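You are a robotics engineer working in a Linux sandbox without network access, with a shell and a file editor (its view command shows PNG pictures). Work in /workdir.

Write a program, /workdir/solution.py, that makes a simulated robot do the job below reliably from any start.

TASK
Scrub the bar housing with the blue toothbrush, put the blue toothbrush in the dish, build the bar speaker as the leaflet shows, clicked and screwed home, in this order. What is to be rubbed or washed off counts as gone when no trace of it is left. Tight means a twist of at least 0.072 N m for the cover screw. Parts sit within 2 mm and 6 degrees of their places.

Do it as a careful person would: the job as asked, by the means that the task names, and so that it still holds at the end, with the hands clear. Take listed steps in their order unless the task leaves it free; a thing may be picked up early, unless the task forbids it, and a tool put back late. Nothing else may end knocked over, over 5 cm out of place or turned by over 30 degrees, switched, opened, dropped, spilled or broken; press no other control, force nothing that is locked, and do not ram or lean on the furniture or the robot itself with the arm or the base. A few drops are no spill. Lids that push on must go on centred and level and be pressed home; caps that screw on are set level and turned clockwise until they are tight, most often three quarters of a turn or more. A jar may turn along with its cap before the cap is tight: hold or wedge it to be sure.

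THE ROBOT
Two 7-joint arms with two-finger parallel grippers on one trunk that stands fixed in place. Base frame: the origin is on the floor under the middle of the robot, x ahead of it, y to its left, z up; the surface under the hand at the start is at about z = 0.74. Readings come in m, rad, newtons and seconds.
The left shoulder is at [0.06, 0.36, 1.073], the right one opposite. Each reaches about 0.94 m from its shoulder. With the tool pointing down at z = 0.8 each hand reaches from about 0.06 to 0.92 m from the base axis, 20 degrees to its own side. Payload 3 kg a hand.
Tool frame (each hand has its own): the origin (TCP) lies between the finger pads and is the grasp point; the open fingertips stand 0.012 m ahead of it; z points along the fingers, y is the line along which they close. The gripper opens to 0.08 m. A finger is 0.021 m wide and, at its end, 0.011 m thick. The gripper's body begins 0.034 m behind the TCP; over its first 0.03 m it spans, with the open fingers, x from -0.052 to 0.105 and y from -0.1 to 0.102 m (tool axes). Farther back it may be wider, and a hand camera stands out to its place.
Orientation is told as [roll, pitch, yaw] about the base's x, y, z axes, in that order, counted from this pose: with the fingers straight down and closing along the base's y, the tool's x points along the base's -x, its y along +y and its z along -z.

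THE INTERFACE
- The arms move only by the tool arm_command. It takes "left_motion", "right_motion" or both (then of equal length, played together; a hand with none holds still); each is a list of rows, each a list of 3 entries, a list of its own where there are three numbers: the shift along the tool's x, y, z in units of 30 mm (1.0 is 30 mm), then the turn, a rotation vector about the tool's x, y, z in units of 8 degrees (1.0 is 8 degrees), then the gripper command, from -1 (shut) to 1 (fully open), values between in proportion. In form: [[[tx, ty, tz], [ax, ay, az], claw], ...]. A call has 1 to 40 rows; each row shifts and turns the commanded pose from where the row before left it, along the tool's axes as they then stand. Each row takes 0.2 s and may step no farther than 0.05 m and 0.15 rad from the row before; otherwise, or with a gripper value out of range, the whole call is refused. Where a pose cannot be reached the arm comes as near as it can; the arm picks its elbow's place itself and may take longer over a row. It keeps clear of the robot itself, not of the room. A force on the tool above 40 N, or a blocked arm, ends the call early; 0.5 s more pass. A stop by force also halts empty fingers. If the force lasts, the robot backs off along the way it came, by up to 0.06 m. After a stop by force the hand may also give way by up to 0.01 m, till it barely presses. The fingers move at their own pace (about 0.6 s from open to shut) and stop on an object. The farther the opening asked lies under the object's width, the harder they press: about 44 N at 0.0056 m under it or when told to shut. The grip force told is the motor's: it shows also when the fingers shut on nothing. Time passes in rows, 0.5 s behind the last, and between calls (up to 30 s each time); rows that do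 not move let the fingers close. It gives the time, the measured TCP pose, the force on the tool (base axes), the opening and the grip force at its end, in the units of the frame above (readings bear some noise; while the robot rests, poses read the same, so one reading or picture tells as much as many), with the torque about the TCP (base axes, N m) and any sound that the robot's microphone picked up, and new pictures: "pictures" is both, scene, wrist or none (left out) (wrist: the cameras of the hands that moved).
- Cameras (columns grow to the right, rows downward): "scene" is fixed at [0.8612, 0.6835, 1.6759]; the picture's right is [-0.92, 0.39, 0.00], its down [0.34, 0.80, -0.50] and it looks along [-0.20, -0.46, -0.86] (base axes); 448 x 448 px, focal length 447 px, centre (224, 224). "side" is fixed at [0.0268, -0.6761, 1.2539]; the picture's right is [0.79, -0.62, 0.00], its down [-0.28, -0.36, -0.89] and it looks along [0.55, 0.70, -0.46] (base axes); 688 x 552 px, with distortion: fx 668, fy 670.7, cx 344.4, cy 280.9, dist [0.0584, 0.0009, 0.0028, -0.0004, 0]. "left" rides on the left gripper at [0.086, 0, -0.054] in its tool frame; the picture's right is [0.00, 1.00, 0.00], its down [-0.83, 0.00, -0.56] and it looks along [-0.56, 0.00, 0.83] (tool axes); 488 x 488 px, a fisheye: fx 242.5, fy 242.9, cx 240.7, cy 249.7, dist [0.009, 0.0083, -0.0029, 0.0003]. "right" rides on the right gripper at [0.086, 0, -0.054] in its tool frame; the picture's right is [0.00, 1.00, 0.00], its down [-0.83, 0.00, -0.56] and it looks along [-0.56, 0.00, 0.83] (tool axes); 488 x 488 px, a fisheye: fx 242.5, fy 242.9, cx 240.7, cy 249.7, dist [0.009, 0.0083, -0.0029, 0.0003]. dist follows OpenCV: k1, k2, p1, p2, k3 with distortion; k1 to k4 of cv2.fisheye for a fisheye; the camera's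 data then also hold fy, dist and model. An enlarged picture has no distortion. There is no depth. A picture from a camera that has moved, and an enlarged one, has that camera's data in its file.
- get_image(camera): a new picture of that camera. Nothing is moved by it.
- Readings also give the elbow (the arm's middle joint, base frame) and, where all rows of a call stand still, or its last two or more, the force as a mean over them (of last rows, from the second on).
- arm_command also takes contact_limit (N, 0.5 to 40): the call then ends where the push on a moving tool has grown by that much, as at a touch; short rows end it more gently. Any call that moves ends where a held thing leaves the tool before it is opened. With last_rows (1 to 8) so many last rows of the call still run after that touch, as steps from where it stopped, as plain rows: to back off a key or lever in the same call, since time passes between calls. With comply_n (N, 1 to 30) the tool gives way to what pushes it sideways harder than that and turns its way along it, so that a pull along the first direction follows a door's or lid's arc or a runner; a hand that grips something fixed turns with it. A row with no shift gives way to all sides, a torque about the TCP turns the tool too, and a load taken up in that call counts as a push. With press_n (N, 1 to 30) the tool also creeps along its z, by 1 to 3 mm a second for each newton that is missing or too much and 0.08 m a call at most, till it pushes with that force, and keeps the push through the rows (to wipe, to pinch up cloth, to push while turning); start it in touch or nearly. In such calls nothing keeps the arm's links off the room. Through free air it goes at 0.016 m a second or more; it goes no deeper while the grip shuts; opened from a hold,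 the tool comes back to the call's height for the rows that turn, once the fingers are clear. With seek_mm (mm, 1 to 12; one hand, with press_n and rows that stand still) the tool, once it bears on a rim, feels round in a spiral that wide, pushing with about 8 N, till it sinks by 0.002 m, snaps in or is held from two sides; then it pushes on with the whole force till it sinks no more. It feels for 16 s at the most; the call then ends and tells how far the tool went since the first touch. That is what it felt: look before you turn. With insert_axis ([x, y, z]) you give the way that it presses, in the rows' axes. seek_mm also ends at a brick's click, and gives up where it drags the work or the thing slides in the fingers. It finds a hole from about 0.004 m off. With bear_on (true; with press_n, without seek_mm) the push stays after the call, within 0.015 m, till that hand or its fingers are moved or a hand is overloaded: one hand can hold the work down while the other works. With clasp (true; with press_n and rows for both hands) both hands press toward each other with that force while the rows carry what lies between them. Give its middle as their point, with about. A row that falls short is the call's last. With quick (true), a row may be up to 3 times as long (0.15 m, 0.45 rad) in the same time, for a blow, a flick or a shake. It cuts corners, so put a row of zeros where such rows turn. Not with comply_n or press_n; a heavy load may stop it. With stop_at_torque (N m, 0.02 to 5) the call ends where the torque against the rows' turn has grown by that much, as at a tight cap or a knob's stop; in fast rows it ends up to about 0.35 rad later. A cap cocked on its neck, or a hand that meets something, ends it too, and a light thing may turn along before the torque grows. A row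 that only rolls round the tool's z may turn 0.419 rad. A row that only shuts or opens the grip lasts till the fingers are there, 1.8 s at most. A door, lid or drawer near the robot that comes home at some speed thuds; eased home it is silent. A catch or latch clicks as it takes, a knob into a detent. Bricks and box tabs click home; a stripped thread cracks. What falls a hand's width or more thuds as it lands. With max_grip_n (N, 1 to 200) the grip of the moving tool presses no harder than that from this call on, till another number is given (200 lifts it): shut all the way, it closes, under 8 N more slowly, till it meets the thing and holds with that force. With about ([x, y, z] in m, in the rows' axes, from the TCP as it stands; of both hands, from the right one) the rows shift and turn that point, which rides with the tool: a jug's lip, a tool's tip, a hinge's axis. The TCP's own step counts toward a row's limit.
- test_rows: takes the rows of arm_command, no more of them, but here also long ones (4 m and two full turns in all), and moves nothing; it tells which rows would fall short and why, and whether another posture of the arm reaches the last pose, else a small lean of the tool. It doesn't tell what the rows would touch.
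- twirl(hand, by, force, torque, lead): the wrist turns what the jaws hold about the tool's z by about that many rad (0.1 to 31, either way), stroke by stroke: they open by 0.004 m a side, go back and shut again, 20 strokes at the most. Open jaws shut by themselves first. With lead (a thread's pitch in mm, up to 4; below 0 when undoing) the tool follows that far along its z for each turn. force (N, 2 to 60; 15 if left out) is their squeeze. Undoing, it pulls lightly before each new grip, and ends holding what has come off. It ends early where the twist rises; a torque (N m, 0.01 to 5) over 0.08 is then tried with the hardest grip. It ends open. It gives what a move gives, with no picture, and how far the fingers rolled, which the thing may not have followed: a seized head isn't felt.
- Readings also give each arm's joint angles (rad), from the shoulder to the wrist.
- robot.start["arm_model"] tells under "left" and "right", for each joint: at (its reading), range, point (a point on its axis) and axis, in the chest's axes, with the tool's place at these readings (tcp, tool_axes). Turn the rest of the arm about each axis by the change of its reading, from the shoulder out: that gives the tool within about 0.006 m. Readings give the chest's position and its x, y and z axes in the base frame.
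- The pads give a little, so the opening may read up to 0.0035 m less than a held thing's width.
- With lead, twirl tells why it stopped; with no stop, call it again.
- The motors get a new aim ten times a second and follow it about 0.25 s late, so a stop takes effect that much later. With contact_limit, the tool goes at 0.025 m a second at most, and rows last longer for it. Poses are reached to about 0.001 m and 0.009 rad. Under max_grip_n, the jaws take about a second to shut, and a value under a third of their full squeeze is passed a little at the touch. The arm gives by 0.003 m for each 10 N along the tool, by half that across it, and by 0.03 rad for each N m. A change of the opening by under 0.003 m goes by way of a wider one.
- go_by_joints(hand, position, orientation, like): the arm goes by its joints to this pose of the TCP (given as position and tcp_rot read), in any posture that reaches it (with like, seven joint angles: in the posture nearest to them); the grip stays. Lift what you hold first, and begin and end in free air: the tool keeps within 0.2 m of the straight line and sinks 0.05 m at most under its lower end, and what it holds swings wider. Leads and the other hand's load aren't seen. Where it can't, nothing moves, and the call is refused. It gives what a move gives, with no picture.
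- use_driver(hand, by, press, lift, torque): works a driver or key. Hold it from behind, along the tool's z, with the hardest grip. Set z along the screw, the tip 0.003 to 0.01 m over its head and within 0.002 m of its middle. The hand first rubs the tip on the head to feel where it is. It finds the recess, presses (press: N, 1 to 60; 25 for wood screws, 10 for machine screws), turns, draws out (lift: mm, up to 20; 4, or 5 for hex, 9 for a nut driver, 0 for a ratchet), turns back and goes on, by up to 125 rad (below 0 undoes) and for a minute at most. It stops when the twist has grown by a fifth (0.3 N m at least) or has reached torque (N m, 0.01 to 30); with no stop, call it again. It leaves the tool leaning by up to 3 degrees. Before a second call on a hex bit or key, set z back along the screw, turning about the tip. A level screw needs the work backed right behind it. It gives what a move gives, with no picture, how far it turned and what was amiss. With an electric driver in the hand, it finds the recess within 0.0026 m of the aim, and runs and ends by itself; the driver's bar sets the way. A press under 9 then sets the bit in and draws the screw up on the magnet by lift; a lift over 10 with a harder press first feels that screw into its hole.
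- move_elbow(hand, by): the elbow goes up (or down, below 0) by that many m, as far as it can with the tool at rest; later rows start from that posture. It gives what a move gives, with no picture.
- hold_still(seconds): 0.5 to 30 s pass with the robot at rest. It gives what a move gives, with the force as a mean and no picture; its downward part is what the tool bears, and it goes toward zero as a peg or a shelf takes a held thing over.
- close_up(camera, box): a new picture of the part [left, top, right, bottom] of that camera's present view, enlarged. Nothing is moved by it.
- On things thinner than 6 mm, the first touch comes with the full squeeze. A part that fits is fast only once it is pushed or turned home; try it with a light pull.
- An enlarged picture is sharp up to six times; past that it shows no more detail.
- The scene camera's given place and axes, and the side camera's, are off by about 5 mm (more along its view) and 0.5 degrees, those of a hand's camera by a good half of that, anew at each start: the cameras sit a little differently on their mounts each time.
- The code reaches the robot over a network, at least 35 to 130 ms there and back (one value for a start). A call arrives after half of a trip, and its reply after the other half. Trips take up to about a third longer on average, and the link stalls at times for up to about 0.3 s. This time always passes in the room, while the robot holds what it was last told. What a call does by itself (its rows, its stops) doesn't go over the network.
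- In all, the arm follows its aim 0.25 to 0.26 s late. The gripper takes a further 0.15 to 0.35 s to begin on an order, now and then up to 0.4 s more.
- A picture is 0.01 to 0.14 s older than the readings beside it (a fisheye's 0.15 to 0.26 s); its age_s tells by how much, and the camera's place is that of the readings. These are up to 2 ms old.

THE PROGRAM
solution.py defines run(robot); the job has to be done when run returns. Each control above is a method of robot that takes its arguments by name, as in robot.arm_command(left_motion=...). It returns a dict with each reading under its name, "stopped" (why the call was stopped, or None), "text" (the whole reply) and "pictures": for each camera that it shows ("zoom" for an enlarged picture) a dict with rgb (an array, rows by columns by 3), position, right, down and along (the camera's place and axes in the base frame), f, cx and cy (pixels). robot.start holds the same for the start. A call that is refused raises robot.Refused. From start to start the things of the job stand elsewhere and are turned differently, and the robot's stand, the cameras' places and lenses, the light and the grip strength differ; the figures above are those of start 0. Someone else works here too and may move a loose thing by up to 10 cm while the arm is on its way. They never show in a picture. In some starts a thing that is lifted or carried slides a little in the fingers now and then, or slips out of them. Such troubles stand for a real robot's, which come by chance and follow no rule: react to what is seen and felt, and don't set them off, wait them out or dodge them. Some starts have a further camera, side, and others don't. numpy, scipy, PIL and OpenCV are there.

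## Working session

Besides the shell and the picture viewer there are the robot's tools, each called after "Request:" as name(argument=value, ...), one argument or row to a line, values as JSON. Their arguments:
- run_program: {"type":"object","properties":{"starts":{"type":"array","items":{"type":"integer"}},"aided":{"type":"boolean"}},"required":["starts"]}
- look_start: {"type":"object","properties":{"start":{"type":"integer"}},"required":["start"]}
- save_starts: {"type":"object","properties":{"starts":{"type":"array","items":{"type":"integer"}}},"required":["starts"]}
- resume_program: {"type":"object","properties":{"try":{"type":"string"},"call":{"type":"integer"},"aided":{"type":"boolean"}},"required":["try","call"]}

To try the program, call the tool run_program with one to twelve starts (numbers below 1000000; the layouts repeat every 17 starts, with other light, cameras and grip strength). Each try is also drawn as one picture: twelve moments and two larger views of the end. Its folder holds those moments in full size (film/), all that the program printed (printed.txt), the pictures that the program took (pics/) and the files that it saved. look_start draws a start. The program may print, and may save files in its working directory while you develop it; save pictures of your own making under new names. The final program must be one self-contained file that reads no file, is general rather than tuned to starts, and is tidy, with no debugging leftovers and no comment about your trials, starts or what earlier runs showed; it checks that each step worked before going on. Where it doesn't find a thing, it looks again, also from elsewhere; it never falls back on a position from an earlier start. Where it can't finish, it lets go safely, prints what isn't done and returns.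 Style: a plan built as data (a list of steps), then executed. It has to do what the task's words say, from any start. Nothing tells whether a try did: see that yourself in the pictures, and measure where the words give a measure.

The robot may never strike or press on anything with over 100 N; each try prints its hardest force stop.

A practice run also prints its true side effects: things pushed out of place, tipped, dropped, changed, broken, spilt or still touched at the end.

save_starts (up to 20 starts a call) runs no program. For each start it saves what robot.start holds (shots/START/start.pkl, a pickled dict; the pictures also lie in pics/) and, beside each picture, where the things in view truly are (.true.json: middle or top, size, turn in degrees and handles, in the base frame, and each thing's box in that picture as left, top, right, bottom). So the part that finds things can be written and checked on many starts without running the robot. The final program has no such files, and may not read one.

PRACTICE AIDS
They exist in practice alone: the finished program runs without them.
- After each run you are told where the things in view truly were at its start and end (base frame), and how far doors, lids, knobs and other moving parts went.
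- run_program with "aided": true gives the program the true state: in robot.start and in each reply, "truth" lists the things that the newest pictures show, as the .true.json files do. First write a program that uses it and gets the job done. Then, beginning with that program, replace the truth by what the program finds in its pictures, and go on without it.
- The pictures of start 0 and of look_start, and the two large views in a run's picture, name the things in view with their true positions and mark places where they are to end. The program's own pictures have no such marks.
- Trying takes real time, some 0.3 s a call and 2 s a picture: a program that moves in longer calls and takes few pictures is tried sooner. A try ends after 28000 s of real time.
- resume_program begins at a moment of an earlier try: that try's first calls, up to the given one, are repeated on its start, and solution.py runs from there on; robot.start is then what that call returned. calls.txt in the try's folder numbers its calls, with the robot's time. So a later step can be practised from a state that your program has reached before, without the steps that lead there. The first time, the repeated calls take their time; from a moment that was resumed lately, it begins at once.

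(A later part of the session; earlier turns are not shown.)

```bash
cd /workdir; cat src/8_job.py
```

```text
# ---------------------------------------------------------------------------------------------------------------------
# The job

BRISTLES = np.array([0, -92, 0])  # the foremost tips, in the brush's frame
BRUSH_SLOPE = 37
STROKE = 7
SCREW_SET, SCREW_HOME = 2.3, -3.0  # the height of a screw's tip in the cover's frame
DRIVER_LEANS = [(pose(), 0), *((pose(yaw=way) @ pose(roll=lean) @ pose(yaw=-way), 2 * lean)
                               for lean in (2, 4, 6) for way in range(0, 360, 45))]
IN_DISH = tuple((pose(x, y, 12 + z + 1.6 * slope, -slope, roll) @ pose(z=-12, yaw=turn),
                 (y - x) / 10 + abs(roll) / 8 + (z + 1.6 * slope) / 2 + turn / 90)
                for x, y, z, roll, slope, turn in product((0, -10, -19), (0, 13), (2, 7, 13, 20, 28, 36, 45, 55),
                                                          (12, 0, -12, -19, -26, -33, -40), (0, 8, 16), (0, 180)))


class Job(Bench):
    """The steps of the job. Each may be tried again after a setback, and goes on from the state that it finds."""

    def __init__(self, robot):
        super().__init__(robot)
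        self.at_work = None  # the thing that the present step has begun with
        self.unchecked = None  # the arm, the part and the place of an insertion that is yet to be looked at
        self.stain = None
        self.driver_place = None  # in the tool block's frame

    def holding(self, kind, goals):
        """The arm that holds a thing of this kind, which is picked up first if need be."""
        for arm in (self.left, self.right):
            if arm.load and arm.load.kind is kind:
                return arm
        for _ in range(3):
            if not (self.at_work and self.at_work.views):
                self.at_work = self.find(kind, self.at_work)
            if arm := self.take(self.at_work, goals):
                return arm
            if not self.set_aside(self.at_work):
                print(f"neither hand can take the {kind.name} as it lies")
                self.unfit.append(self.at_work)
                self.at_work = None
        raise Setback(f"neither hand can bring the {kind.name} to its place")

    def dirt(self, views, contrast):
        """The points of the housing's floor, in its frame, that are yellower than the rest by the contrast."""
        housing = self.one(HOUSING)
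        grid = around((0, 0), (40, 170), 1)
        points = grid.places(FLOOR + 0.2)
        bare = Relief([Body(HOUSING, pose())], grid, 0).under(points, 3) < FLOOR + 1
        bare &= np.hypot(points[..., 0], np.abs(points[..., 1]) - 118) > 28
        placed, stained = carried(housing.pose, points[bare]), np.zeros(grid.size, np.uint8)
        for view in views:
            shown = view.shows(placed, self.bodies)
            if shown.sum() > 300:
                tint = sample(blurred(view.tint, 2), view.project(placed)[0][:, None])[:, 0]
                yellow = tint[:, 0] - tint[:, 1]
                stained[bare] |= shown & (yellow > np.quantile(yellow[shown], 0.4) + contrast)
        return points[cv2.morphologyEx(stained, cv2.MORPH_OPEN, grid.disc(2)) > 0]

    def brush_pose(self, x, y, height):
        """The brush across the housing, head down, with its foremost bristles that high over this place."""
        return self.one(HOUSING).pose @ pose(x, y, FLOOR + height, BRUSH_SLOPE, 0, 90) @ frame(-BRISTLES)

    def rub(self, arm, x, y):
        """Rub to and fro over this place of the floor, a bout at a time, as the brush gives way in the fingers."""
        for _ in range(2):
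            self.travel(arm, self.brush_pose(x, y, 30) @ inv(arm.hold))
            view = arm.picture(carried(arm.load.pose, (0, -20, 12)), 130)
            self.check_hold(arm, view)
            self.refit(self.one(HOUSING), [view])
            tool = arm.line_up(self.brush_pose(x, y, 0) @ inv(arm.hold), carried(arm.hold, BRISTLES))
            if arm.feel_down(raised(tool, 13), 5) or not arm.feel_down(raised(tool, -13), limit=2):
                raise Setback("the bristles do not find the floor")
            holds = [pose(z=8, pitch=pitch) @ pose(z=-8) @ arm.hold for pitch in np.arange(-10, 10, 0.25)]
            arm.hold = min(holds, key=lambda hold: abs(carried(arm.tool @ hold, BRISTLES)[2] - TABLE - FLOOR))
            along = STROKE * self.one(HOUSING).pose[:3, 0]
            arm.press(2, [frame(along * way) @ arm.aim for way in (1, -1) * 9 + (0,)], STROKE + 0.1, rest=0)
            arm.rise(20)

    def scrub(self):
        housing = self.one(HOUSING)
        if self.stain is None:
            self.stain = self.dirt(housing.views, 0.15)
        if not len(self.stain):
            self.stain = self.dirt([self.look(self.left, housing.middle + (0, y, 0), 200, lean=30) for y in (-90, 90)], 0.1)
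        if not len(self.stain):
            raise Setback("no dirt is to be seen in the housing")
        y, dirt = np.median(self.stain[:, 1]), self.stain
        arm = self.holding(BRUSH, Goals(self.brush_pose(0, y, 0)[None], np.zeros(1)))
        for _ in range(4):
            bands = np.clip(np.round(dirt[:, 0] / 20), -1, 1) * 19
            for x, track in product(np.unique(bands), np.quantile(dirt[:, 1], (0.28, 0.72))):
                self.rub(arm, x, np.clip(track, y - 11, y + 11))
            views = []
            for side in SIGNS:
                self.travel(arm, self.brush_pose(100, y + 55 * side, 70) @ inv(arm.hold))
                views.append(arm.picture(carried(housing.pose, (0, y, FLOOR)), 110))
            dirt = self.dirt(views, 0.06)
            dirt = dirt[norm(dirt[:, None] - self.stain, axis=2).min(1) < 2]
            if not len(dirt):
                return
        raise Setback("some dirt is left")

    def lay_in_dish(self):
        seat, dish = Seat(BRUSH, DISH, (0, 0, 4), leeway=IN_DISH), self.find(DISH)
        arm = self.holding(BRUSH, seat.goals(dish))
        brush = arm.load
        arm.feel_down(self.hover(arm, seat, dish) @ inv(arm.hold), 4, 2)
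        self.let_go(arm)
        brush.pose, dish = dish.pose, self.find(DISH)
        grid = around(dish.middle, 130, 1)
        maps, _ = mosaic(dish.views, ["blue"], grid, TABLE + 12, [])
        within = (np.abs(carried(inv(dish.pose), grid.places())[..., :2]) < (31, 115)).all(-1)
        if (maps["blue"][within] > 0.5).sum() < 150:
            raise Setback("the toothbrush is not in the dish")

    def hover(self, arm, seat, base):
        """Hold the load just over its seat and measure both; returns the pose that it is to have."""
        goal = inv(base.pose) @ self.best_goal(arm, seat.goals(base))
        tool = base.pose @ goal @ inv(arm.hold)
        self.travel(arm, raised(tool, self.lack(arm, tool, 6, 6)))
        view = arm.picture(arm.load.pose[:3, 3], np.clip(2 * arm.load.shape.radius + 50, 90, 150))
        if not self.check_hold(arm, view) and not self.veer:
            raise Setback(f"the {seat.kind.name} does not sit in the fingers as it should")
        if not self.refit(base, [view]) and base.kind is DISH:
            raise Setback("the dish is no longer where it was seen")
        return base.pose @ goal

    def insert(self, arm, seat, base):
        """Bring the load into its seat and push it home; returns its place on the base."""
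        for _ in range(3):
            goal = self.hover(arm, seat, base)
            tool, arm.clicked = arm.line_up(goal @ inv(arm.hold), arm.hold[:3, 3]), False
            if not arm.feel_down(raised(tool, max(self.lack(arm, tool, 1.5, 2), 2)), 3):
                arm.feel_down(raised(tool, -3 - seat.drop))
            for effort in range(4):
                down = (arm.load.pose - goal)[2, 3] < seat.slack
                if arm.clicked or (down and not seat.clicks and (effort or not seat.push)):
                    return inv(base.pose) @ raised(goal, -seat.drop)
                if not seat.push or effort == 3:
                    break
                arm.press(seat.push + 4 * effort * down, **({"seek_mm": 3} if effort and not down else {}))
            arm.ease()
            arm.rise(10)
        raise Setback(f"the {seat.kind.name} does not go home")

    def sits(self, arm, part, base, place, play):
        """Look whether the part is at this place of the base, and note where it is."""
        tilt, round_ = min(40 / part.shape.radius, 1), part.kind.turns == 24
        for turn in (0, 100):
            part.pose = base.pose @ place
            views = self.examine(arm, part, turn)
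            self.refit(base, views)
            part.pose = base.pose @ place
            guesses = [Guess(part, (1.2, 1.2, 0.5, tilt, tilt, 0 if round_ else 1.5)),
                       Guess(part, (4, 4, 4, 6 * tilt, 6 * tilt, 0 if round_ else 5), odds=0.8)]
            fit = measure(guesses, views, self.without(part, arm.load))
            miss, high = change_between(part.pose, fit.body.pose), (fit.body.corners - part.corners)[:, 2].max()
            if fit.good:
                part.pose, part.views = fit.body.pose, tuple(views[::-1])
                if norm(miss[:2]) < play and high < 1.8 and norm(miss[3:]) < 5.5:
                    return True
        return False

    def mount(self, seat):
        base = self.one(seat.base)
        if not self.unchecked:
            arm = self.holding(seat.kind, seat.goals(base))
            try:
                self.unchecked = arm, arm.load, self.insert(arm, seat, base)
            except Setback:
                if arm.load:
                    self.put_back(arm)
                raise
        arm, part, place = self.unchecked
        if arm.load:
            self.let_go(arm)
        seen, self.unchecked = self.sits(arm, part, base, place, seat.play), None
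        if not (arm.clicked if seat.clicks else seen):
            raise Setback(f"the {seat.kind.name} does not sit in its place")
        self.mounted.append(part)

    def measure_housing(self):
        housing = self.one(HOUSING)
        if not self.refit(housing, self.examine(self.left, housing), (1.5, 1.5, 0, 0, 0, 0.5)):
            raise Setback("the housing is no longer where it was seen")

    def take_driver(self):
        tool, stand = self.one(ELECTRIC_DRIVER), self.one(TOOL_BLOCK)
        tool.views = [self.look(self.right, tool.pose[:3, 3] + UP * 150, 230, yaw=yaw, lean=30) for yaw in (-60, 30)]
        self.refit(stand, tool.views, (2, 2, 0, 0, 0, 1))
        fit = measure([Guess(replace(tool, pose=stand.pose @ pose(0, 42, 6, yaw=yaw)), (0.7, 0.7, 0.5, 1.5, 1.5, 8),
                             stand.pose @ pose(0, 42, 6)) for yaw in (0, 90, 180, 270)], tool.views, self.without(tool))
        if not fit.good:
            raise Setback("the electric driver is not in its block")
        tool.pose = fit.body.pose
        self.driver_place = levelled(inv(stand.pose) @ tool.pose, UP)[:3, :3]
        if self.take(tool, Goals(tool.pose[None], np.zeros(1))) is not self.right:
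            raise Setback("the right hand cannot take the electric driver")

    def tighten(self, place):
        if not self.right.load:
            self.take_driver()
        arm, cover = self.right, self.one(COVER)
        screw = min((body for body in self.mounted if body.kind is SCREW),
                    key=lambda body: norm(body.pose[:2, 3] - carried(cover.pose, (*place, 0))[:2]))
        seat = Seat(ELECTRIC_DRIVER, SCREW, (0, 0, 13.8), leeway=[(lean @ pose(yaw=yaw), cost) for lean, cost in DRIVER_LEANS
                                                                 for yaw in range(0, 360, 45)])
        goal = self.best_goal(arm, seat.goals(screw))
        self.travel(arm, raised(goal, 8) @ inv(arm.hold))
        view = arm.picture(goal[:3, 3], 70)
        self.check_hold(arm, view)
        fit = measure([Guess(screw, (1, 1, 0.1, 2, 2, 0))], [view], self.without(screw))
        goal[:3, 3] = carried((fit.body if fit.good else screw).pose, seat.place)
        arm.follow([arm.line_up(raised(goal, 5) @ inv(arm.hold), arm.hold[:3, 3])], rest=1)
        arm.call("use_driver", hand=arm.name, by=125, press=10, lift=4, torque=0.2)
        arm.aim = arm.tool
        arm.rise(15)
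        if not self.sits(arm, screw, cover, pose(*place, SCREW_HOME), 2):
            raise Setback("the screw is not home")

    def return_driver(self):
        seat = Seat(ELECTRIC_DRIVER, TOOL_BLOCK, (0, 42, 6), slack=5, leeway=[(frame(axes=self.driver_place), 0)])
        self.insert(self.right, seat, self.one(TOOL_BLOCK))
        self.let_go(self.right)

    def hands_clear(self):
        for arm in (self.left, self.right):
            if arm.load:
                self.put_back(arm)
            self.park(arm)


def mounting(kind, base, *places, **how):
    return [(f"fit the {kind.name}", Job.mount, Seat(kind, base, place, **how)) for place in places]


PLAN = [
    ("look around", Job.look_around),
    ("scrub the housing", Job.scrub),
    ("put the toothbrush in the dish", Job.lay_in_dish),
    *mounting(BATTERY, HOUSING, (0, 56, FLOOR)),
    *mounting(GASKET, HOUSING, (0, 118, FLOOR), (0, -118, FLOOR), push=0, drop=11.5, play=1.7),
    *mounting(BOARD, HOUSING, (0, 0, 25.6)),
    *mounting(DRIVER, HOUSING, (0, 118, 17.7), (0, -118, 17.7), play=1.7),
    *mounting(PLUG, BOARD, (11, -8, 3), push=12, clicks=True),
    *mounting(CLAMP, HOUSING, (0, 118, 30.8), (0, -118, 30.8), push=6, clicks=True),
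    *mounting(TUBE, HOUSING, (0, 181, FLOOR), (0, -181, FLOOR), push=10),
    ("measure the housing", Job.measure_housing),
    *mounting(COVER, HOUSING, (0, 0, 31.1), push=6),
    *mounting(FOOT, COVER, (0, 181, 22.3), (0, -181, 22.3), push=10, clicks=True),
    *mounting(SCREW, COVER, *((*place, SCREW_SET) for place in SCREW_PLACES), push=2),
    *(("tighten a cover screw", Job.tighten, place) for place in SCREW_PLACES),
    ("put the electric driver back", Job.return_driver),
    ("take the hands clear", Job.hands_clear),
]


def carry_out(job, name, action, *arguments):
    """Do one step of the plan, with further tries after setbacks; returns whether it is done."""
    job.at_work, job.unchecked, job.shunned = None, None, []
    for job.veer in (0, 60, -60, 120, -120, 30):
        job.unfit = []
        try:
            action(job, *arguments)
            return True
        except Setback as setback:
            print(f"{name}: {setback}")
    return False


def run(robot):
    job = Job(robot)
    for number, step in enumerate(PLAN):
        if not carry_out(job, *step):
            carry_out(job, *PLAN[-1])
            print("Not done:", "; ".join(name for name, *_ in PLAN[number:-1]))
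            return
    print("The job is done.")
```

```bash
cd /workdir; cat src/5_arms.py src/6_plans.py
```

```text
# ---------------------------------------------------------------------------------------------------------------------
# The arms

DOWN = pose(pitch=180)
UPPER_ARM, FOREARM, REACH = 327, 392.5, 712
FLANGE, WRIST = 207, 88  # from the TCP back along the tool, and from there across to the wrist


class Setback(Exception):
    """Something went otherwise than planned; the step may be tried again."""


def box_skin(low, high, spacing):
    axes = [np.linspace(a, b, int(np.ceil((b - a) / spacing)) + 1) for a, b in zip(low, high)]
    points = np.stack(np.meshgrid(*axes), -1).reshape(-1, 3)
    return points[((points == low) | (points == high)).any(1)]


FINGER_SKIN = np.vstack([box_skin((-9, 0, -4), (9, 11.5, 12), 2.3), box_skin((-10.5, 0, -34), (10.5, 25, -4), 3.5)])
HAND_SKIN = np.vstack([box_skin((-22, -103, -112), (22, 103, -34), 12), box_skin((-51, -16, -80), (-27, 16, -42), 12),
                       box_skin((75, -18, -84), (111, 18, -47), 12), box_skin((22, -10, -100), (80, 10, -65), 20),
                       box_skin((10, -75, -160), (75, -10, -115), 22),
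                       *(circle(44, z) for z in range(-210, -100, 25))])
HAND_CORNERS = np.vstack([box_skin((-22, -103, -112), (22, 103, -34), 300), box_skin((75, -18, -84), (111, 18, -47), 300)])
FOREARM_BALL = np.vstack([circle(58, 0), circle(50, -29), circle(29, -50)[::2], [(0, 0, -58)]])


def fingers(opening):
    finger = FINGER_SKIN + (0, opening / 2, 0)
    return np.vstack([finger, finger * (1, -1, 1)])


class Arm:
    """One arm with its camera. `load` is the body that it holds, and `hold` that body's pose in the tool's frame."""

    def __init__(self, robot, name):
        start = robot.start
        chest = frame(1000 * np.array(start["chest position"]), np.transpose(start["chest axes"]))
        self.robot, self.name, self.reading = robot, name, start
        self.shoulder = carried(chest, 1000 * np.array(start["arm_model"][name]["point"][0]))
        self.side = np.sign(self.shoulder[1])
        self.lens = {key: start["pictures"][name][key] for key in ("f", "cx", "cy")}
        self.eye = Eye(MOUNT, mat_tint(start["pictures"][name]["rgb"]))
        self.claw, self.load, self.hold = 1.0, None, None
        self.width = None  # of the load, between the pads
        self.origin = None  # the tool's pose where the load was taken
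        self.clicked = False  # whether the load was heard to snap in, and not to pop out again
        self.aim = self.tool  # the pose that the arm is told to hold; it follows in steps of 1 mm and half a degree

    def read(self, what):
        return np.array(self.reading[f"{self.name}_{what}"])

    @property
    def tool(self):
        return frame(1000 * self.read("position"), Rotation.from_euler("xyz", self.read("tcp_rot")).as_matrix()) @ DOWN

    @property
    def opening(self):
        return 1000 * float(self.read("opening"))

    @property
    def yaw(self):
        return np.degrees(np.arctan2(-self.tool[0, 1], self.tool[1, 1]))

    def posture(self, tools):
        """For each tool pose, with the elbow up: the wrist, the elbow, and the last joint's turn from its middle."""
        along = tools[..., :3, 2]
        flange, elbow = tools[..., :3, 3] - FLANGE * along, self.shoulder
        for _ in range(3):
            outward = unit(np.cross(along, np.cross(flange - elbow, along)))
            wrist = flange - WRIST * outward
            span, ahead = norm(wrist - self.shoulder, axis=-1, keepdims=True), unit(wrist - self.shoulder)
            foot = np.clip((span ** 2 + UPPER_ARM ** 2 - FOREARM ** 2) / (2 * span), -UPPER_ARM, UPPER_ARM)
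            elbow = self.shoulder + foot * ahead + np.sqrt(UPPER_ARM ** 2 - foot ** 2) * unit(UP - ahead * ahead[..., 2:])
        twist = np.degrees(np.arctan2(*(-(outward * tools[..., :3, axis]).sum(-1) for axis in (1, 0))))
        return wrist, elbow, (twist + 45 * self.side + 180) % 360 - 180

    def strain(self, tools):
        """What each tool pose costs in reach and in the last joint's turn; infinite where the arm cannot take it."""
        wrist, _, twist = self.posture(tools)
        spare = REACH - norm(wrist - self.shoulder, axis=-1)
        cost = np.maximum(25 - spare, 0) / 8 + np.maximum(np.abs(twist) - 130, 0) / 10
        return np.where((spare > 0) & (np.abs(twist) < 154), cost, np.inf)

    def bulk(self, tools):
        """Points on the hand's body, the camera, the wrist and the forearm, for each tool pose."""
        wrist, elbow, _ = self.posture(tools)
        centres = wrist[..., None, :] + (elbow - wrist)[..., None, :] * np.linspace(0, 0.6, 7)[:, None]
        forearm = (centres[..., None, :] + FOREARM_BALL).reshape(tools.shape[:-2] + (-1, 3))
        return np.concatenate([carried(tools, HAND_SKIN), forearm], axis=-2)

    def tips(self, tools):
        """Points on the fingers and on what they hold, for each tool pose."""
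        held = [carried(self.hold, np.vstack([self.load.shape.skin[0], self.load.shape.corners]))] if self.load else []
        return carried(tools, np.vstack([fingers(self.opening), *held]))

    def way_to(self, goal):
        """Closely spaced poses from here to the goal; the hand turns the way round that its last joint allows."""
        ends = np.array([self.aim, goal])
        swings = np.array([Rotation.align_vectors([end[:3, 2]], [-UP])[0].as_rotvec(degrees=True) for end in ends])
        level = Rotation.from_rotvec(-swings, degrees=True).as_matrix() @ ends[:, :3, :3]
        yaws, twists = np.degrees(np.arctan2(-level[:, 0, 1], level[:, 1, 1])), self.posture(ends)[2]
        yaws[1] -= 360 * np.round((np.diff(yaws) - np.diff(twists))[0] / 360)
        stops = np.c_[ends[:, :3, 3], swings, yaws]
        count = int(np.abs(np.diff(stops, axis=0) / (33, 33, 33, 6, 6, 6, 8)).max()) + 2
        return np.array([nudged(pose(yaw=stop[6]) @ DOWN, stop[:6]) for stop in np.linspace(*stops, count)])

    def call(self, control, **arguments):
        try:
            self.reading = getattr(self.robot, control)(**arguments)
        except self.robot.Refused as refusal:
            raise Setback(f"the robot refused: {refusal}") from refusal
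        for sound in re.findall("snap|pop", " ".join(re.findall("^heard: .*", self.reading["text"], re.MULTILINE))):
            self.clicked = sound == "snap"
        if self.load:
            kind, self.load.pose = self.load.kind, self.tool @ self.hold
            if self.opening < self.width / 3 or "left the" in (self.reading["stopped"] or ""):
                self.open(self.width + 2)
                raise Setback(f"the {kind.name} slipped out of the fingers")

    def command(self, rows, **options):
        """Play rows of shifts and turns in the tool's axes; returns whether a touch ended them."""
        rows = [[list(np.divide(row[:3], 30)), list(np.divide(row[3:], 8)), self.claw] for row in rows]
        for first in range(0, len(rows), 40):
            self.call("arm_command", **{f"{self.name}_motion": rows[first:first + 40]}, **options)
            stopped = self.reading["stopped"] or ""
            if "as much as was asked" in stopped or (stopped and "seek_mm" in options):
                return True
            if stopped or "out of reach" in self.reading["text"]:
                raise Setback(f"the {self.name} arm did not get through: {stopped or 'out of reach'}")
        return False

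    def follow(self, poses, step=45, rest=0, **options):
        """Go through the poses in straight lines, then wait for `rest` rows; returns whether a touch came first."""
        rows, poses = [], [self.aim, *poses]
        for here, there in zip(poses, poses[1:]):
            change = change_between(here, there)
            count = int(max(norm(change[:3]) / step, norm(change[3:]) / 8.3)) + 1
            rows += [(change.reshape(2, 3) @ axes).ravel() / count
                     for axes in nudged(here, np.outer(np.arange(count) / count, change))[:, :3, :3]]
        try:
            touched = self.command(rows + [np.zeros(6)] * rest, **options)
        finally:
            self.aim = self.tool
        miss = change_between(poses[-1], self.tool)
        if not touched and "press_n" not in options and norm(miss[3:]) < 0.8:
            trust = 0.5 if norm(poses[-1][:3, 3] - poses[0][:3, 3]) < 30 and norm(miss[:3]) < 2.5 else 0.85
            self.aim = frame(trust * miss[:3]) @ poses[-1]
        return touched

    @property
    def sagging(self):
        """Whether the upper arm has rolled so far that the elbow leaves its place on top."""
        return abs(self.read("joint angles")[2]) > 0.45

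    def straighten(self):
        """Bring the elbow back on top; the tool needs some free air around it."""
        like = self.read("joint angles")
        like[:3] = (like[0] + like[2] + np.pi) % (2 * np.pi) - np.pi, like[1] * np.cos(like[2]), 0
        with suppress(self.robot.Refused):
            self.reading = self.robot.go_by_joints(hand=self.name, position=list(self.read("position")),
                                                   orientation=list(self.read("tcp_rot")), like=list(like))
        self.aim = self.tool

    def rise(self, height):
        self.follow([raised(self.aim, height)])

    def feel_down(self, goal, step=2, limit=3):
        """Go slowly to the goal; returns whether a touch came first."""
        return self.follow([goal], step, contact_limit=limit)

    def line_up(self, goal, point):
        """Go over the goal at the present height; returns the goal, shifted so that this point of the tool's frame
        gets to its place although the hand is turned a little otherwise than it is told."""
        self.follow([raised(goal, self.aim[2, 3] - goal[2, 3])], rest=1)
        return frame((goal - self.tool)[:3, :3] @ point) @ goal

    def press(self, force, poses=(), step=7, rest=8, **options):
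        """Push straight down with the force, while going through the poses."""
        self.follow(poses, step, rest, press_n=force, insert_axis=list(-self.tool[2, :3]), **options)

    def ease(self):
        """Take back a push that lasts."""
        self.call("hold_still", seconds=0.5)
        force = self.read("force")
        if norm(force) > 2.5:
            self.follow([frame(force * (0.15, 0.15, 0.35)) @ self.aim])
            self.aim = self.tool

    def open(self, width):
        self.claw, self.load = min(width / 40 - 1, 1), None
        self.command([np.zeros(6)])

    def shut(self, force):
        self.claw = -1
        self.command([np.zeros(6)], max_grip_n=force)
        self.call("hold_still", seconds=0.5)

    def picture(self, point, size):
        """An enlarged picture, about `size` across, around the point."""
        self.call("hold_still", seconds=1.0)
        local = carried(inv(self.tool @ self.eye.mount), point)
        pixel = self.lens["f"] * np.arctan2(norm(local[:2]), local[2]) * unit(local[:2])
        half = int(np.clip(self.lens["f"] * np.arctan(size / 2 / norm(local)), 40, 150))
        u, v = np.clip(pixel + (self.lens["cx"], self.lens["cy"]), half + 1, 486 - half).astype(int).tolist()
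        picture = self.robot.close_up(camera=self.name, box=[u - half, v - half, u + half, v + half])["pictures"]["zoom"]
        axes = np.transpose([picture[axis] for axis in ("right", "down", "along")]) @ MOUNT[:3, :3].T
        return View(picture, self.eye, frame(self.tool[:3, 3], Rotation.from_matrix(axes).as_matrix()), self.opening)
# ---------------------------------------------------------------------------------------------------------------------
# Choosing where to look from and how to take hold

BENCH = Grid((150, -850), (1250, 850), 2)
FINGER_ROOM = dict(sides=[(0.5, 7), (1.5, 3), (3, 0)], least=0, enough=2.5)
BULK_ROOM = dict(sides=[(7, 6), (12, 2), (20, 0)], least=3, enough=10)
GAPS = [(5, 0), (2.5, 1.5)]  # between an open finger and the thing, and what so little costs


def tightness(relief, points, sides, least, enough):
    """The cost of the room beside and below each set of points; infinite where there is less than the least below."""
    rooms = np.array([relief.headroom(points, side) for side, _ in sides])
    costs = 4 * (np.maximum(enough - rooms, 0) / (enough - least)) ** 2 + [[cost] for _, cost in sides]
    return np.where(rooms > least, costs, np.inf).min(0)


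def slant(tools):
    return angle_between(tools[..., :3, 2], -UP)


class Site:
    """A place for the hand to work at. `litter` tells the heights of whatever else may lie there."""

    def __init__(self, bodies, point, litter):
        self.bench, self.close, self.litter = Relief(bodies, BENCH), Relief(bodies, around(point, 120, 0.5)), litter

    def admits(self, tools, opening):
        """A quick test of tool poses, by the corners of the hand and of the fingertips."""
        tips = [(x, y * (opening / 2 + out), 12) for x in (-9, 9) for y in SIGNS for out in (0, 11.5)]
        return (self.bench.headroom(carried(tools, HAND_CORNERS), 7) > BULK_ROOM["least"]) & \
            (self.close.headroom(carried(tools, tips), 0.5) > FINGER_ROOM["least"])

    def cost(self, arm, tools, opening):
        tips, bulk = carried(tools, fingers(opening)), arm.bulk(tools)
        cluttered = (self.litter.headroom(tips) < 0) | (self.litter.headroom(bulk, 6) < 0)
        return tightness(self.close, tips, **FINGER_ROOM) + tightness(self.bench, bulk, **BULK_ROOM) + 6 * cluttered


@dataclass
class Goals:
    """Poses of which any will do for a thing, with what each costs."""
    poses: np.ndarray
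    costs: np.ndarray

    def ease(self, arm, grips, twists):
        """The tool poses for each grip and goal, and their costs in open space."""
        tools = self.poses @ grips[..., None, :, :]
        turning = np.abs(arm.posture(tools)[2] - twists[..., None]) / 200
        return tools, self.costs + arm.strain(tools) + slant(tools) / 12 + turning

    def best(self, arm, grip, twist, opening, site):
        """The cost and the pose of the goal that is easiest with this grip."""
        tools, costs = self.ease(arm, grip, np.array(twist))
        within = np.isfinite(costs) & site.admits(tools, opening)
        costs[~within] = np.inf
        if within.any():
            costs[within] += site.cost(arm, tools[within], opening)
        return costs.min(), self.poses[costs.argmin()]


@dataclass
class Grasp:
    """The tool's pose in the thing's frame before and after the fingers shut, and the opening for coming down."""
    grip: Grip = None
    before: np.ndarray = None
    after: np.ndarray = None
    opening: float = 0
    cost: float = 45


@cache
def grip_poses(grip, sideways, roll, skew):
    """The tool's poses for the grip, rolled and skewed so far about the pads' touch: before and after the fingers
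    shut, and their costs. With `sideways` they include those that come from the thing's side."""
    tilts = grip.tilts + (60, -60, 75, -75, 90, -90) * sideways
    choices = np.array([(*top, *rest) for top, *rest in product(grip.tops, grip.yaws, tilts, grip.bites,
                                                                (0, 3.5, -3.5, 6.5, -6.5))])
    tops, (yaws, tilts, bites, offsets) = choices[:, :3], choices[:, 3:].T
    touches, turns, pads = np.tile(np.eye(4), (3, len(choices), 1, 1))
    turns[:, :3, :3] = Rotation.from_euler("ZY", np.c_[yaws, tilts + 180], degrees=True).as_matrix()
    touches[:, :3, 3], pads[:, :3, 3] = tops - np.outer(bites / 2, UP), np.c_[offsets, 0 * bites, bites / 2 - 12]
    costs = 4 * (1 - bites / grip.bites[0]) + (offsets / 4) ** 2 + norm(tops - grip.tops[0], axis=1) / 20
    return *(touches @ pose(yaw=yaw) @ turns @ pose(roll=roll) @ pads for yaw in (skew, 0)), costs


def best_grasp(arm, body, site, goals, goal_site, shunned=()):
    """The cheapest grasp with which the arm can take the body and bring it to one of the goals, or None."""
    best, bar = Grasp(), Grasp.cost  # the bar counts on part of the tightness at the goal that the best grasp has
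    ways = [(7 * rank + 0.7 * abs(roll) + 0.3 * abs(skew), grip, roll, skew)
            for rank, grip in enumerate(body.kind.grips) for roll in (0, 5, -5, 10, -10, 15, -15)
            for skew in (grip.skews if body.pose[2, 2] > 0.9 else [0])]
    for least, grip, roll, skew in sorted(ways, key=lambda way: way[0]):
        if least >= bar:
            break
        befores, afters, costs = grip_poses(grip, len(body.kind.rests) > 1, roll, skew)
        span = (grip.width + 26 * np.sin(np.radians(abs(skew)))) / np.cos(np.radians(skew))
        tools = body.pose @ befores
        twists = arm.posture(tools)[2]
        costs = least + costs + arm.strain(tools) + slant(tools) / 12 + np.abs(twists) / 200
        costs += 5 * np.any([norm(tools[:, :3, :3] - tool[:3, :3], axis=(1, 2)) < 0.4 for tool in shunned], axis=0)
        near = (costs < bar) & np.any([site.admits(tools, span + 2 * gap) for gap, _ in GAPS], axis=0)
        bounds = np.full(len(costs), np.inf)  # the costs in open space
        bounds[near] = costs[near] + goals.ease(arm, afters[near], twists[near])[1].min(-1)
        for picks in np.array_split(np.argsort(bounds), len(bounds) // 30 + 1):
            picks = picks[bounds[picks] < bar]
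            if not len(picks):
                break
            rooms = np.array([site.cost(arm, tools[picks], span + 2 * gap) + cost for gap, cost in GAPS])
            for pick, room, which in zip(picks, rooms.min(0), rooms.argmin(0)):
                if bounds[pick] + room < bar:
                    cost = costs[pick] + room + goals.best(arm, afters[pick], twists[pick], grip.width, goal_site)[0]
                    if cost < best.cost:
                        best = Grasp(grip, befores[pick], afters[pick], span + 2 * GAPS[which][0], cost)
                        bar = 0.4 * cost + 0.6 * (bounds[pick] + room)
    return best if best.grip else None


def vantage(arm, point, distance, yaw, lean, relief, bodies):
    """A tool pose from which the camera sees the point, about from that distance and yaw, and leaning so far."""
    sights = (8,) if arm.load else (24, 8)  # between the fingers' direction and the line of sight
    choices = np.array(list(product(range(0, 360, 15), (0, 15, 30), (0, 40, 90, 160), sights)))
    tools = np.array([frame(point) @ pose(pitch=-lean - more, yaw=yaw + turn) @ pose(z=distance + back, pitch=sight)
                      @ DOWN @ frame(-MOUNT[:3, 3]) for turn, more, back, sight in choices])
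    costs = np.abs((choices[:, 0] + 180) % 360 - 180) / 70 + choices[:, 1:] @ (0.15, 0.02, -0.02)
    costs += 2 * arm.strain(tools)
    best, least = None, np.inf
    for k in np.argsort(costs):
        if costs[k] >= least:
            break
        if min(relief.headroom(points, 20) for points in (arm.tips(tools[k]), arm.bulk(tools[k]))) > 15:
            marks = circle(6, 4) + point
            hidden = np.any([body.hides(marks, carried(tools[k], MOUNT[:3, 3])) for body in bodies] or [[0]], axis=0)
            if costs[k] + 12 * hidden.mean() < least:
                best, least = tools[k], costs[k] + 12 * hidden.mean()
    if best is None:
        raise Setback(f"the {arm.name} hand finds no place to look from")
    return best


def arched(heights):
    """The lowest arch that stays above these heights."""
    steps = np.arange(len(heights))
    return np.max([np.interp(steps, ends, heights[list(ends)], -np.inf, -np.inf) for ends in combinations(steps, 2)], 0)
```

```bash
cd /workdir; cat src/7_bench.py
```

```text
# ---------------------------------------------------------------------------------------------------------------------
# Finding, taking and setting down

LOOSE = [(COVER, 1), (DISH, 1), (BOARD, 1), (BRUSH, 1), (BATTERY, 1), (TUBE, 2), (DRIVER, 2), (CLAMP, 2), (GASKET, 2),
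         (PLUG, 1), (FOOT, 2), (SCREW, 4)]
WORK_AREA = np.array([(-140, -620), (480, 600)])  # around the housing
BACKGROUND = np.array([(200, -400), (600, 400)])
TALLEST, LOW = 235, 25  # the heights of the tallest thing that may stand on the mat, and of the usual ones


@dataclass(frozen=True)
class Seat:
    """Where a kind belongs on a base, how hard it is pushed home, and from how high at the most it is let go."""
    kind: Kind
    base: Kind
    place: tuple
    push: float = 3
    clicks: bool = False
    drop: float = 0
    slack: float = 1.2  # how far above its place it may be felt to stop
    play: float = 3.5  # how far to the side it may be seen to sit
    leeway: tuple = ((pose(), 0),)  # changes of the place that will do, with their costs

    def goals(self, base):
        turns = [pose(yaw=yaw) for yaw in np.arange(self.kind.turns) * 360 / self.kind.turns]
        poses, costs = zip(*[(raised(base.pose @ frame(self.place) @ change @ turn, self.drop), cost)
                             for change, cost in self.leeway for turn in turns])
        return Goals(np.array(poses), np.array(costs, float))


class Bench:
    """What is known of the bench, and the two arms that work at it."""

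    def __init__(self, robot):
        self.left, self.right = Arm(robot, "left"), Arm(robot, "right")
        self.bodies = []  # all that is known to be there
        self.mounted = []  # the housing, and what moves with it
        self.leads = []  # doubtful sightings
        self.litter = Relief([], BENCH)  # whatever else is seen on the mat
        self.shunned = []  # tool poses of the grasps that the present step has tried
        self.unfit = []  # what the present try has found and cannot take
        self.veer = 0  # the yaw that is added to all looks, so that each try of a step sees things from elsewhere
        self.ground = TABLE + TALLEST  # until the tall things are known, they may be anywhere
        self.area = None

    def one(self, kind):
        for body in [*self.mounted, *self.bodies]:
            if body.kind is kind:
                return body
        raise Setback(f"the {kind.name} is missing")

    def without(self, *bodies):
        return [body for body in self.bodies if body not in bodies]

    def arms_for(self, point):
        """Both arms, first the one on the point's side of the housing."""
        middle = self.mounted[0].middle[1] if self.mounted else 0
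        return [self.left, self.right][::1 if point[1] > middle - 1 else -1]

    def park(self, arm):
        goal = frame(arm.shoulder * (1, 1.7, 1) + (450, 0, -20)) @ DOWN
        if norm(arm.tool[:3, 3] - goal[:3, 3]) > 20:
            self.move(arm, goal)

    def travel(self, arm, goal):
        """Bring the tool to the goal, with the other arm out of the way."""
        self.park(self.right if arm is self.left else self.left)
        self.move(arm, goal)

    def move(self, arm, goal):
        """Go straight up, over all that is in the way, and straight down to the goal."""
        relief, way = Relief(self.without(arm.load), BENCH, self.ground), arm.way_to(goal)
        lack = np.maximum(16 - np.minimum(relief.headroom(arm.tips(way), 20), relief.headroom(arm.bulk(way), 20)), 0)
        way[:, 2, 3] = arched(way[:, 2, 3] + lack)
        arm.follow([way[0]] * 3 * int(lack[0] > 1) + list(way[1:]), rest=1)
        if lack[-1] > 1 and arm.feel_down(goal, 5, 6):
            arm.rise(15)
            raise Setback(f"the {arm.name} hand met something on its way down")
        if arm.sagging and min(relief.headroom(points, 40) for points in (arm.tips(goal), arm.bulk(goal))) > 40:
            arm.straighten()

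    def look(self, arm, point, size, distance=None, yaw=0, lean=0):
        others = self.without(arm.load)
        screens = [body for body in others if body.gap(point) > 1]
        distance = distance or max(170, 0.9 * size)
        relief = Relief(others, BENCH, self.ground)
        self.travel(arm, vantage(arm, point, distance, yaw + self.veer, lean, relief, screens))
        view = arm.picture(point, size)
        view.hand += [replace(arm.load)] if arm.load else []
        return view

    def examine(self, arm, body, turn=0):
        """Pictures from above and from the side: of the body, or of both its ends if it is long."""
        size, distance = np.clip(2 * body.shape.radius + 50, 90, 150), 270 if arm.load else 140
        ends, yaw = [(0, 150, 0), (0, -150, 0)] if body.shape.radius > 150 else [(0, 0, 0)], arm.yaw + turn
        return [self.look(arm, carried(body.pose, body.shape.middle + end), size, distance, yaw, lean)
                for end, leans in zip(ends, [(35, 0), (0, 35)]) for lean in leans]

    def find_housing(self):
        """Look for the housing from where the hands are, then from other places."""
        area = np.array([(250, -450), (900, 450)])
        views = [arm.picture(arm.tool[:3, 3] * (1, 0.5, 0) + UP * TABLE, 560) for arm in (self.left, self.right)]
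        for point in [None, *(np.array([x, y, TABLE]) for x in (450, 620) for y in (120, -120))]:
            if point is not None:
                views.append(self.look(self.arms_for(point)[0], point, 500, 400))
            for fit in search(FULL_NEST, views, area, [])[:1]:
                if fit.good:
                    self.mounted = [Body(HOUSING, fit.body.pose @ pose(yaw=180 * (fit.body.pose[0, 0] < 0)))]
                    self.bodies = [Body(NEST, fit.body.pose), *self.mounted]
                    return
        raise Setback("the housing is not to be seen")

    def survey(self, shift=(0, 0), yaw=0):
        """Pictures of the whole work area from above."""
        places = [(x, y) for k, y in enumerate(range(440, -441, -220)) for x in (0, 270)[::(-1) ** k]]
        points = [np.r_[self.mounted[0].middle[:2] + place + shift, TABLE] for place in places]
        return [self.look(self.arms_for(point)[0], point, 340, 370, yaw) for point in points]

    def note(self, kind, count, views, area=None, floor=TABLE):
        """Search the views for that many of the kind; what is sure goes among the bodies, the rest among the leads."""
        fits = search(kind, views, self.area if area is None else area, self.bodies, count, floor)
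        sure = [fit.body for fit in fits[:count] if fit.good]
        self.bodies += sure
        self.leads += [fit.body for fit in fits if fit.body not in sure and fit.quality > 0.4 * kind.least]
        return sure

    def note_litter(self, views, low, high):
        """Note what the views show on the mat between these corners, apart from the known bodies."""
        grid = Grid(BENCH.low + np.multiply(BENCH.index(low), BENCH.cell), high, BENCH.cell)
        maps, seen = mosaic(views, ["mat"], grid, TABLE + 8, self.bodies)
        bare = Relief(self.bodies, grid).under(grid.places(), 4) == TABLE
        strange = cv2.morphologyEx((seen & bare & (maps["mat"] < 0.1)).astype(np.uint8), cv2.MORPH_OPEN, grid.disc(2))
        self.litter.heights[BENCH.index(grid.places()[seen | ~bare])] = TABLE + 16.0 * strange[seen | ~bare]
        self.litter.widened.clear()

    def calibrate(self, arm):
        """Measure the housing from several sides, and with it where the camera sits on the hand."""
        housing = self.mounted[0]
        views = [self.look(arm, carried(housing.pose, (0, arm.side * y, 20)), 150, 180, yaw, lean)
                 for y, yaw, lean in [(140, -90, 30), (140, 60, 30), (0, 0, 25), (-140, -45, 0)]]
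        fit, arm.eye.mount = max((fit_mount(replace(housing, pose=housing.pose @ pose(yaw=flip)), views,
                                            [self.one(NEST)]) for flip in (0, 180)), key=lambda entry: entry[0].edges)
        if fit.edges < 0.5 or norm(change_between(MOUNT, arm.eye.mount)[3:]) > 1.3:
            arm.eye.mount = MOUNT
            raise Setback(f"the {arm.name} camera's pictures of the housing do not agree")
        housing.pose, housing.views = fit.body.pose, housing.views + tuple(views)

    def look_around(self):
        self.ground = TABLE + TALLEST
        self.find_housing()
        views = self.survey()
        self.area = mat_area(views, self.mounted[0].middle[:2] + WORK_AREA)
        for kind, area in [(TOOL_BLOCK, self.area), (LEAFLET, self.mounted[0].middle[:2] + BACKGROUND)]:
            if not self.note(kind, 1, views, area):
                views += self.survey((40, 60), -120)
                if not self.note(kind, 1, views, area):
                    raise Setback(f"the {kind.name} is not to be seen")
        self.note_drivers(views)
        self.ground, self.leads = TABLE + LOW, []
        self.calibrate(self.right)
        self.calibrate(self.left)
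        self.area = mat_area(views, self.area + [[-15], [15]])
        self.refit(self.one(TOOL_BLOCK), views, (2, 2, 0, 0, 0, 1))
        self.refit(self.one(LEAFLET), views, (3, 4, 0, 0, 0, 1))
        for kind, count in LOOSE:
            self.note(kind, count, views)
        self.note_litter(views, *self.area)

    def note_drivers(self, views):
        """Tell by their colours in which of the block's two holes each driver stands."""
        stand = self.one(TOOL_BLOCK)
        orders = [[Body(kind, stand.pose @ pose(yaw=flip) @ pose(0, y, 6)) for kind, y in
                   [(ELECTRIC_DRIVER, 42), (HAND_DRIVER, -42)]] for flip in (0, 180)]
        drivers = max(orders, key=lambda order: sum(view.colour_match(body, body.pose[None], [])[0][0]
                                                    for body in order for view in views))
        stand.pose = drivers[0].pose @ pose(0, -42, -6)
        self.bodies += drivers

    def refit(self, body, views, spread=(1.2, 1.2, 0, 0, 0, 0.3)):
        """Measure a known body anew; all that is mounted moves as one."""
        fit = measure([Guess(body, spread)], views, self.without(body))
        if fit.good:
            change = fit.body.pose @ inv(body.pose)
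            for moved in self.mounted if body in self.mounted else [body]:
                moved.pose = change @ moved.pose
        return fit.good

    def floors(self, point, reach, *without):
        """The heights of the wide surfaces within that reach of the point, the widest first."""
        wide = [body for body in self.without(*without) if body.shape.radius > 100 and body.kind is not LEAFLET]
        heights = Relief(wide, around(point, reach, 1)).heights
        levels, counts = np.unique(heights // 4, return_counts=True)
        return [float(np.median(heights[heights // 4 == levels[k]])) for k in np.argsort(-counts)
                if counts[k] > 0.04 * heights.size]

    def inspect(self, lead, reach):
        """Look down on the lead's place; returns the thing, if it is within that reach, as one of the bodies."""
        self.bodies, kind = self.without(lead), lead.kind
        size = 2 * (kind.shape.radius + reach) + 30
        view = self.look(self.arms_for(lead.middle)[0], lead.middle, size)
        area = np.clip(lead.middle[:2] + [[-reach], [reach]], *self.area)
        fits = [fit for floor in self.floors(lead.middle, reach)
                for fit in search(kind, [view], area, self.bodies, floor=floor) if fit.good]
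        found = [fit.body for fit in sorted(fits, key=lambda fit: -fit.quality)[:1]]
        self.bodies += found
        self.note_litter([view], lead.middle - size / 2, lead.middle + size / 2)
        return found[0] if found else None

    def find(self, kind, first=None):
        """A loose thing of this kind, seen from close by. Looks where it was, then around there, then everywhere."""
        for shift, yaw in [(None, None), ((50, 70), -150), ((-20, -70), 60)]:
            if shift:
                self.note(kind, 1, self.survey(shift, yaw))
            known = [body for body in self.without(*self.mounted, *self.unfit) if body.kind is kind]
            for lead in sorted(known, key=lambda body: body is not first):
                body = self.inspect(lead, 15)
                if not body and (lead := self.inspect(lead, 115)):
                    body = self.inspect(lead, 15)
                if body:
                    return body
            for lead in [lead for lead in self.leads if lead.kind is kind]:
                self.leads.remove(lead)
                if body := self.inspect(lead, 15):
                    return body
        raise Setback(f"the {kind.name} is not to be seen")

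    def choose_grasp(self, body, goals, shunned):
        """The arm that is to take the body to one of the goals, and its grasp; or None."""
        site = Site(self.bodies, body.middle, self.litter)
        goal_site = Site(self.without(body), goals.poses[0, :3, 3], self.litter)
        for arm in self.arms_for(body.middle):
            if grasp := best_grasp(arm, body, site, goals, goal_site, shunned):
                return arm, grasp

    def look_again(self, arm, body):
        """Measure the body anew, with a further picture from where the hand is."""
        view, others = arm.picture(body.middle, min(2 * body.shape.radius + 30, 160)), self.without(body)
        floor = self.floors(body.middle, 4, body)[0]
        guesses = [Guess(body, (1, 1, 1, 1, 1, 0 if spins(body.kind, body.pose) else 2), None, 0.88, TABLE),
                   *ways_to_lie(body, floor, 1, 2), *other_rests(body, floor)]
        fit = measure(guesses, [*body.views, view], others, tries=6)
        if not refine(Guess(fit.body, np.zeros(6)), [view], others).good:
            body.views = ()
            raise Setback(f"the {body.kind.name} is no longer where it was seen")
        body.pose, body.views = fit.body.pose, (*body.views, view)

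    def take(self, body, goals):
        """Take hold of the body in a way that suits the goals; returns the arm that holds it, or None if none can."""
        shunned = list(self.shunned)
        for _ in range(3):
            if not (choice := self.choose_grasp(body, goals, shunned)):
                return None
            (arm, grasp), seen = choice, body.pose
            self.shunned.append(body.pose @ grasp.before)
            arm.open(grasp.opening)
            self.travel(arm, raised(body.pose @ grasp.before, 40))
            self.look_again(arm, body)
            if norm(change_between(seen, body.pose) / (2, 2, 2, 4, 4, 4)) < 1:
                break
        tool, body.views = body.pose @ grasp.before, ()
        arm.follow([raised(tool, 30)])
        touched = arm.feel_down(tool, 5, 4)
        if touched and (arm.tool - tool)[2, 3] > 2:
            arm.rise(30)
            raise Setback(f"a finger met something beside the {body.kind.name}")
        if not touched and norm(arm.tool[:3, 3] - tool[:3, 3]) > 1.0:
            arm.follow([tool])
        off = change_between(np.eye(4), inv(arm.tool) @ tool) * (1, 0, 1, 0, 1, 0)
        arm.shut(grasp.grip.force)
        if not -3.5 < arm.opening - grasp.grip.width < 2:
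            arm.open(grasp.opening)
            arm.rise(30)
            raise Setback(f"the fingers missed the {body.kind.name}")
        arm.load, arm.hold = body, nudged(np.eye(4), off) @ inv(grasp.after)
        arm.width, arm.origin = grasp.grip.width, arm.tool
        return arm

    def check_hold(self, arm, view):
        """Measure how the load sits in the fingers: as before, squared up by the pads, or after sliding in them."""
        pads, skew = view.tool @ pose(z=8), np.degrees(np.arcsin(arm.hold[1, 2] * np.sign(arm.hold[2, 2])))
        guesses = []
        for share in np.linspace(0, 1, int(abs(skew) / 3) + 1):
            body = replace(arm.load, pose=pads @ pose(roll=share * skew) @ pose(z=-8) @ arm.hold)
            guesses += [Guess(body, (0.5, 0.3 + abs(skew) / 20, 0.15, 1, 1.2, 1), pads),
                        Guess(body, (3, 0.4, 3, 2, 6, 2), pads, odds=0.7)]
        fit = measure(guesses, [view], [], len(guesses))
        if fit.edges < 0.4:
            slid = [Guess(replace(arm.load, pose=pads @ pose(pitch=pitch) @ pose(z=-8) @ arm.hold),
                          (4, 0.5, 4, 3, 5, 3), pads) for pitch in range(-30, 31, 15)]
            fit = max(fit, measure(slid, [view], []), key=lambda fit: fit.edges)
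        if fit.edges > 0.35:
            arm.hold = inv(view.tool) @ fit.body.pose
            arm.load.pose = arm.tool @ arm.hold
        return fit.edges > 0.35

    def lack(self, arm, tool, side, below):
        """By how much the tool pose must be raised for the fingers and the load to have that much room."""
        relief = Relief(self.without(arm.load), around(carried(tool, arm.hold[:3, 3]), arm.load.shape.radius + 90, 0.5))
        return below - relief.headroom(arm.tips(tool), side)

    def best_goal(self, arm, goals):
        site = Site(self.without(arm.load), goals.poses[0, :3, 3], self.litter)
        for ease in (0, 3):
            grip, width = inv(arm.hold) @ pose(z=-ease), arm.width - ease
            cost, goal = goals.best(arm, grip, arm.posture(arm.tool)[2], width, site)
            if np.isfinite(cost):
                return goal
        raise Setback(f"the {arm.load.kind.name} cannot be set down as it is held")

    def let_go(self, arm):
        arm.ease()
        arm.open(max(arm.opening + 3.3, arm.width + 2))
        arm.rise(35)

    def put_back(self, arm):
        """Set the load down where it was taken."""
        self.travel(arm, raised(arm.origin, 20))
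        arm.feel_down(raised(arm.origin, -1), 3)
        self.let_go(arm)

    def free_spot(self, arm):
        """A place on the mat that is within easy reach of the arm and has much room around it."""
        places, heights = BENCH.places(TABLE), np.maximum(Relief(self.bodies, BENCH).heights, self.litter.heights)
        heights[((places[..., :2] < self.area[0]) | (places[..., :2] > self.area[1])).any(-1)] += 10
        room = np.min([BENCH.cell * cv2.distanceTransform((heights < TABLE + high).astype(np.uint8), cv2.DIST_L2, 3)
                       - more for high, more in [(1, 0), (25, 50), (60, 130)]], axis=0)
        worth = np.minimum(room, 70) - 0.1 * np.abs(norm((places - arm.shoulder)[..., :2], axis=-1) - 450)
        return places[np.unravel_index(worth.argmax(), worth.shape)]

    def set_aside(self, body):
        """Move the body to a free spot, and stand it up there if the hand can turn it so far.
        Returns whether a hand could take it."""
        arm = self.arms_for(body.middle)[0]
        spot = self.free_spot(arm)
        self.note_litter([self.look(arm, spot, 260)], spot - 130, spot + 130)
        spot = self.free_spot(arm)
        poses = np.array([frame(spot) @ pose(yaw=yaw) @ resting(body.kind, rest)
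                          for rest in body.kind.rests for yaw in range(0, 360, 15)])
        poses = poses[poses[:, 0, 2] > -0.01]
        goals = Goals(poses, angle_between(poses[:, :3, 2], UP) / 12)
        if not (arm := self.take(body, goals)):
            return False
        goal = self.best_goal(arm, goals)
        self.travel(arm, raised(goal, 15) @ inv(arm.hold))
        self.check_hold(arm, arm.picture(body.middle, 2 * min(body.shape.radius, 50) + 50))
        arm.feel_down(raised(goal, -3) @ inv(arm.hold))
        self.let_go(arm)
        return True
```

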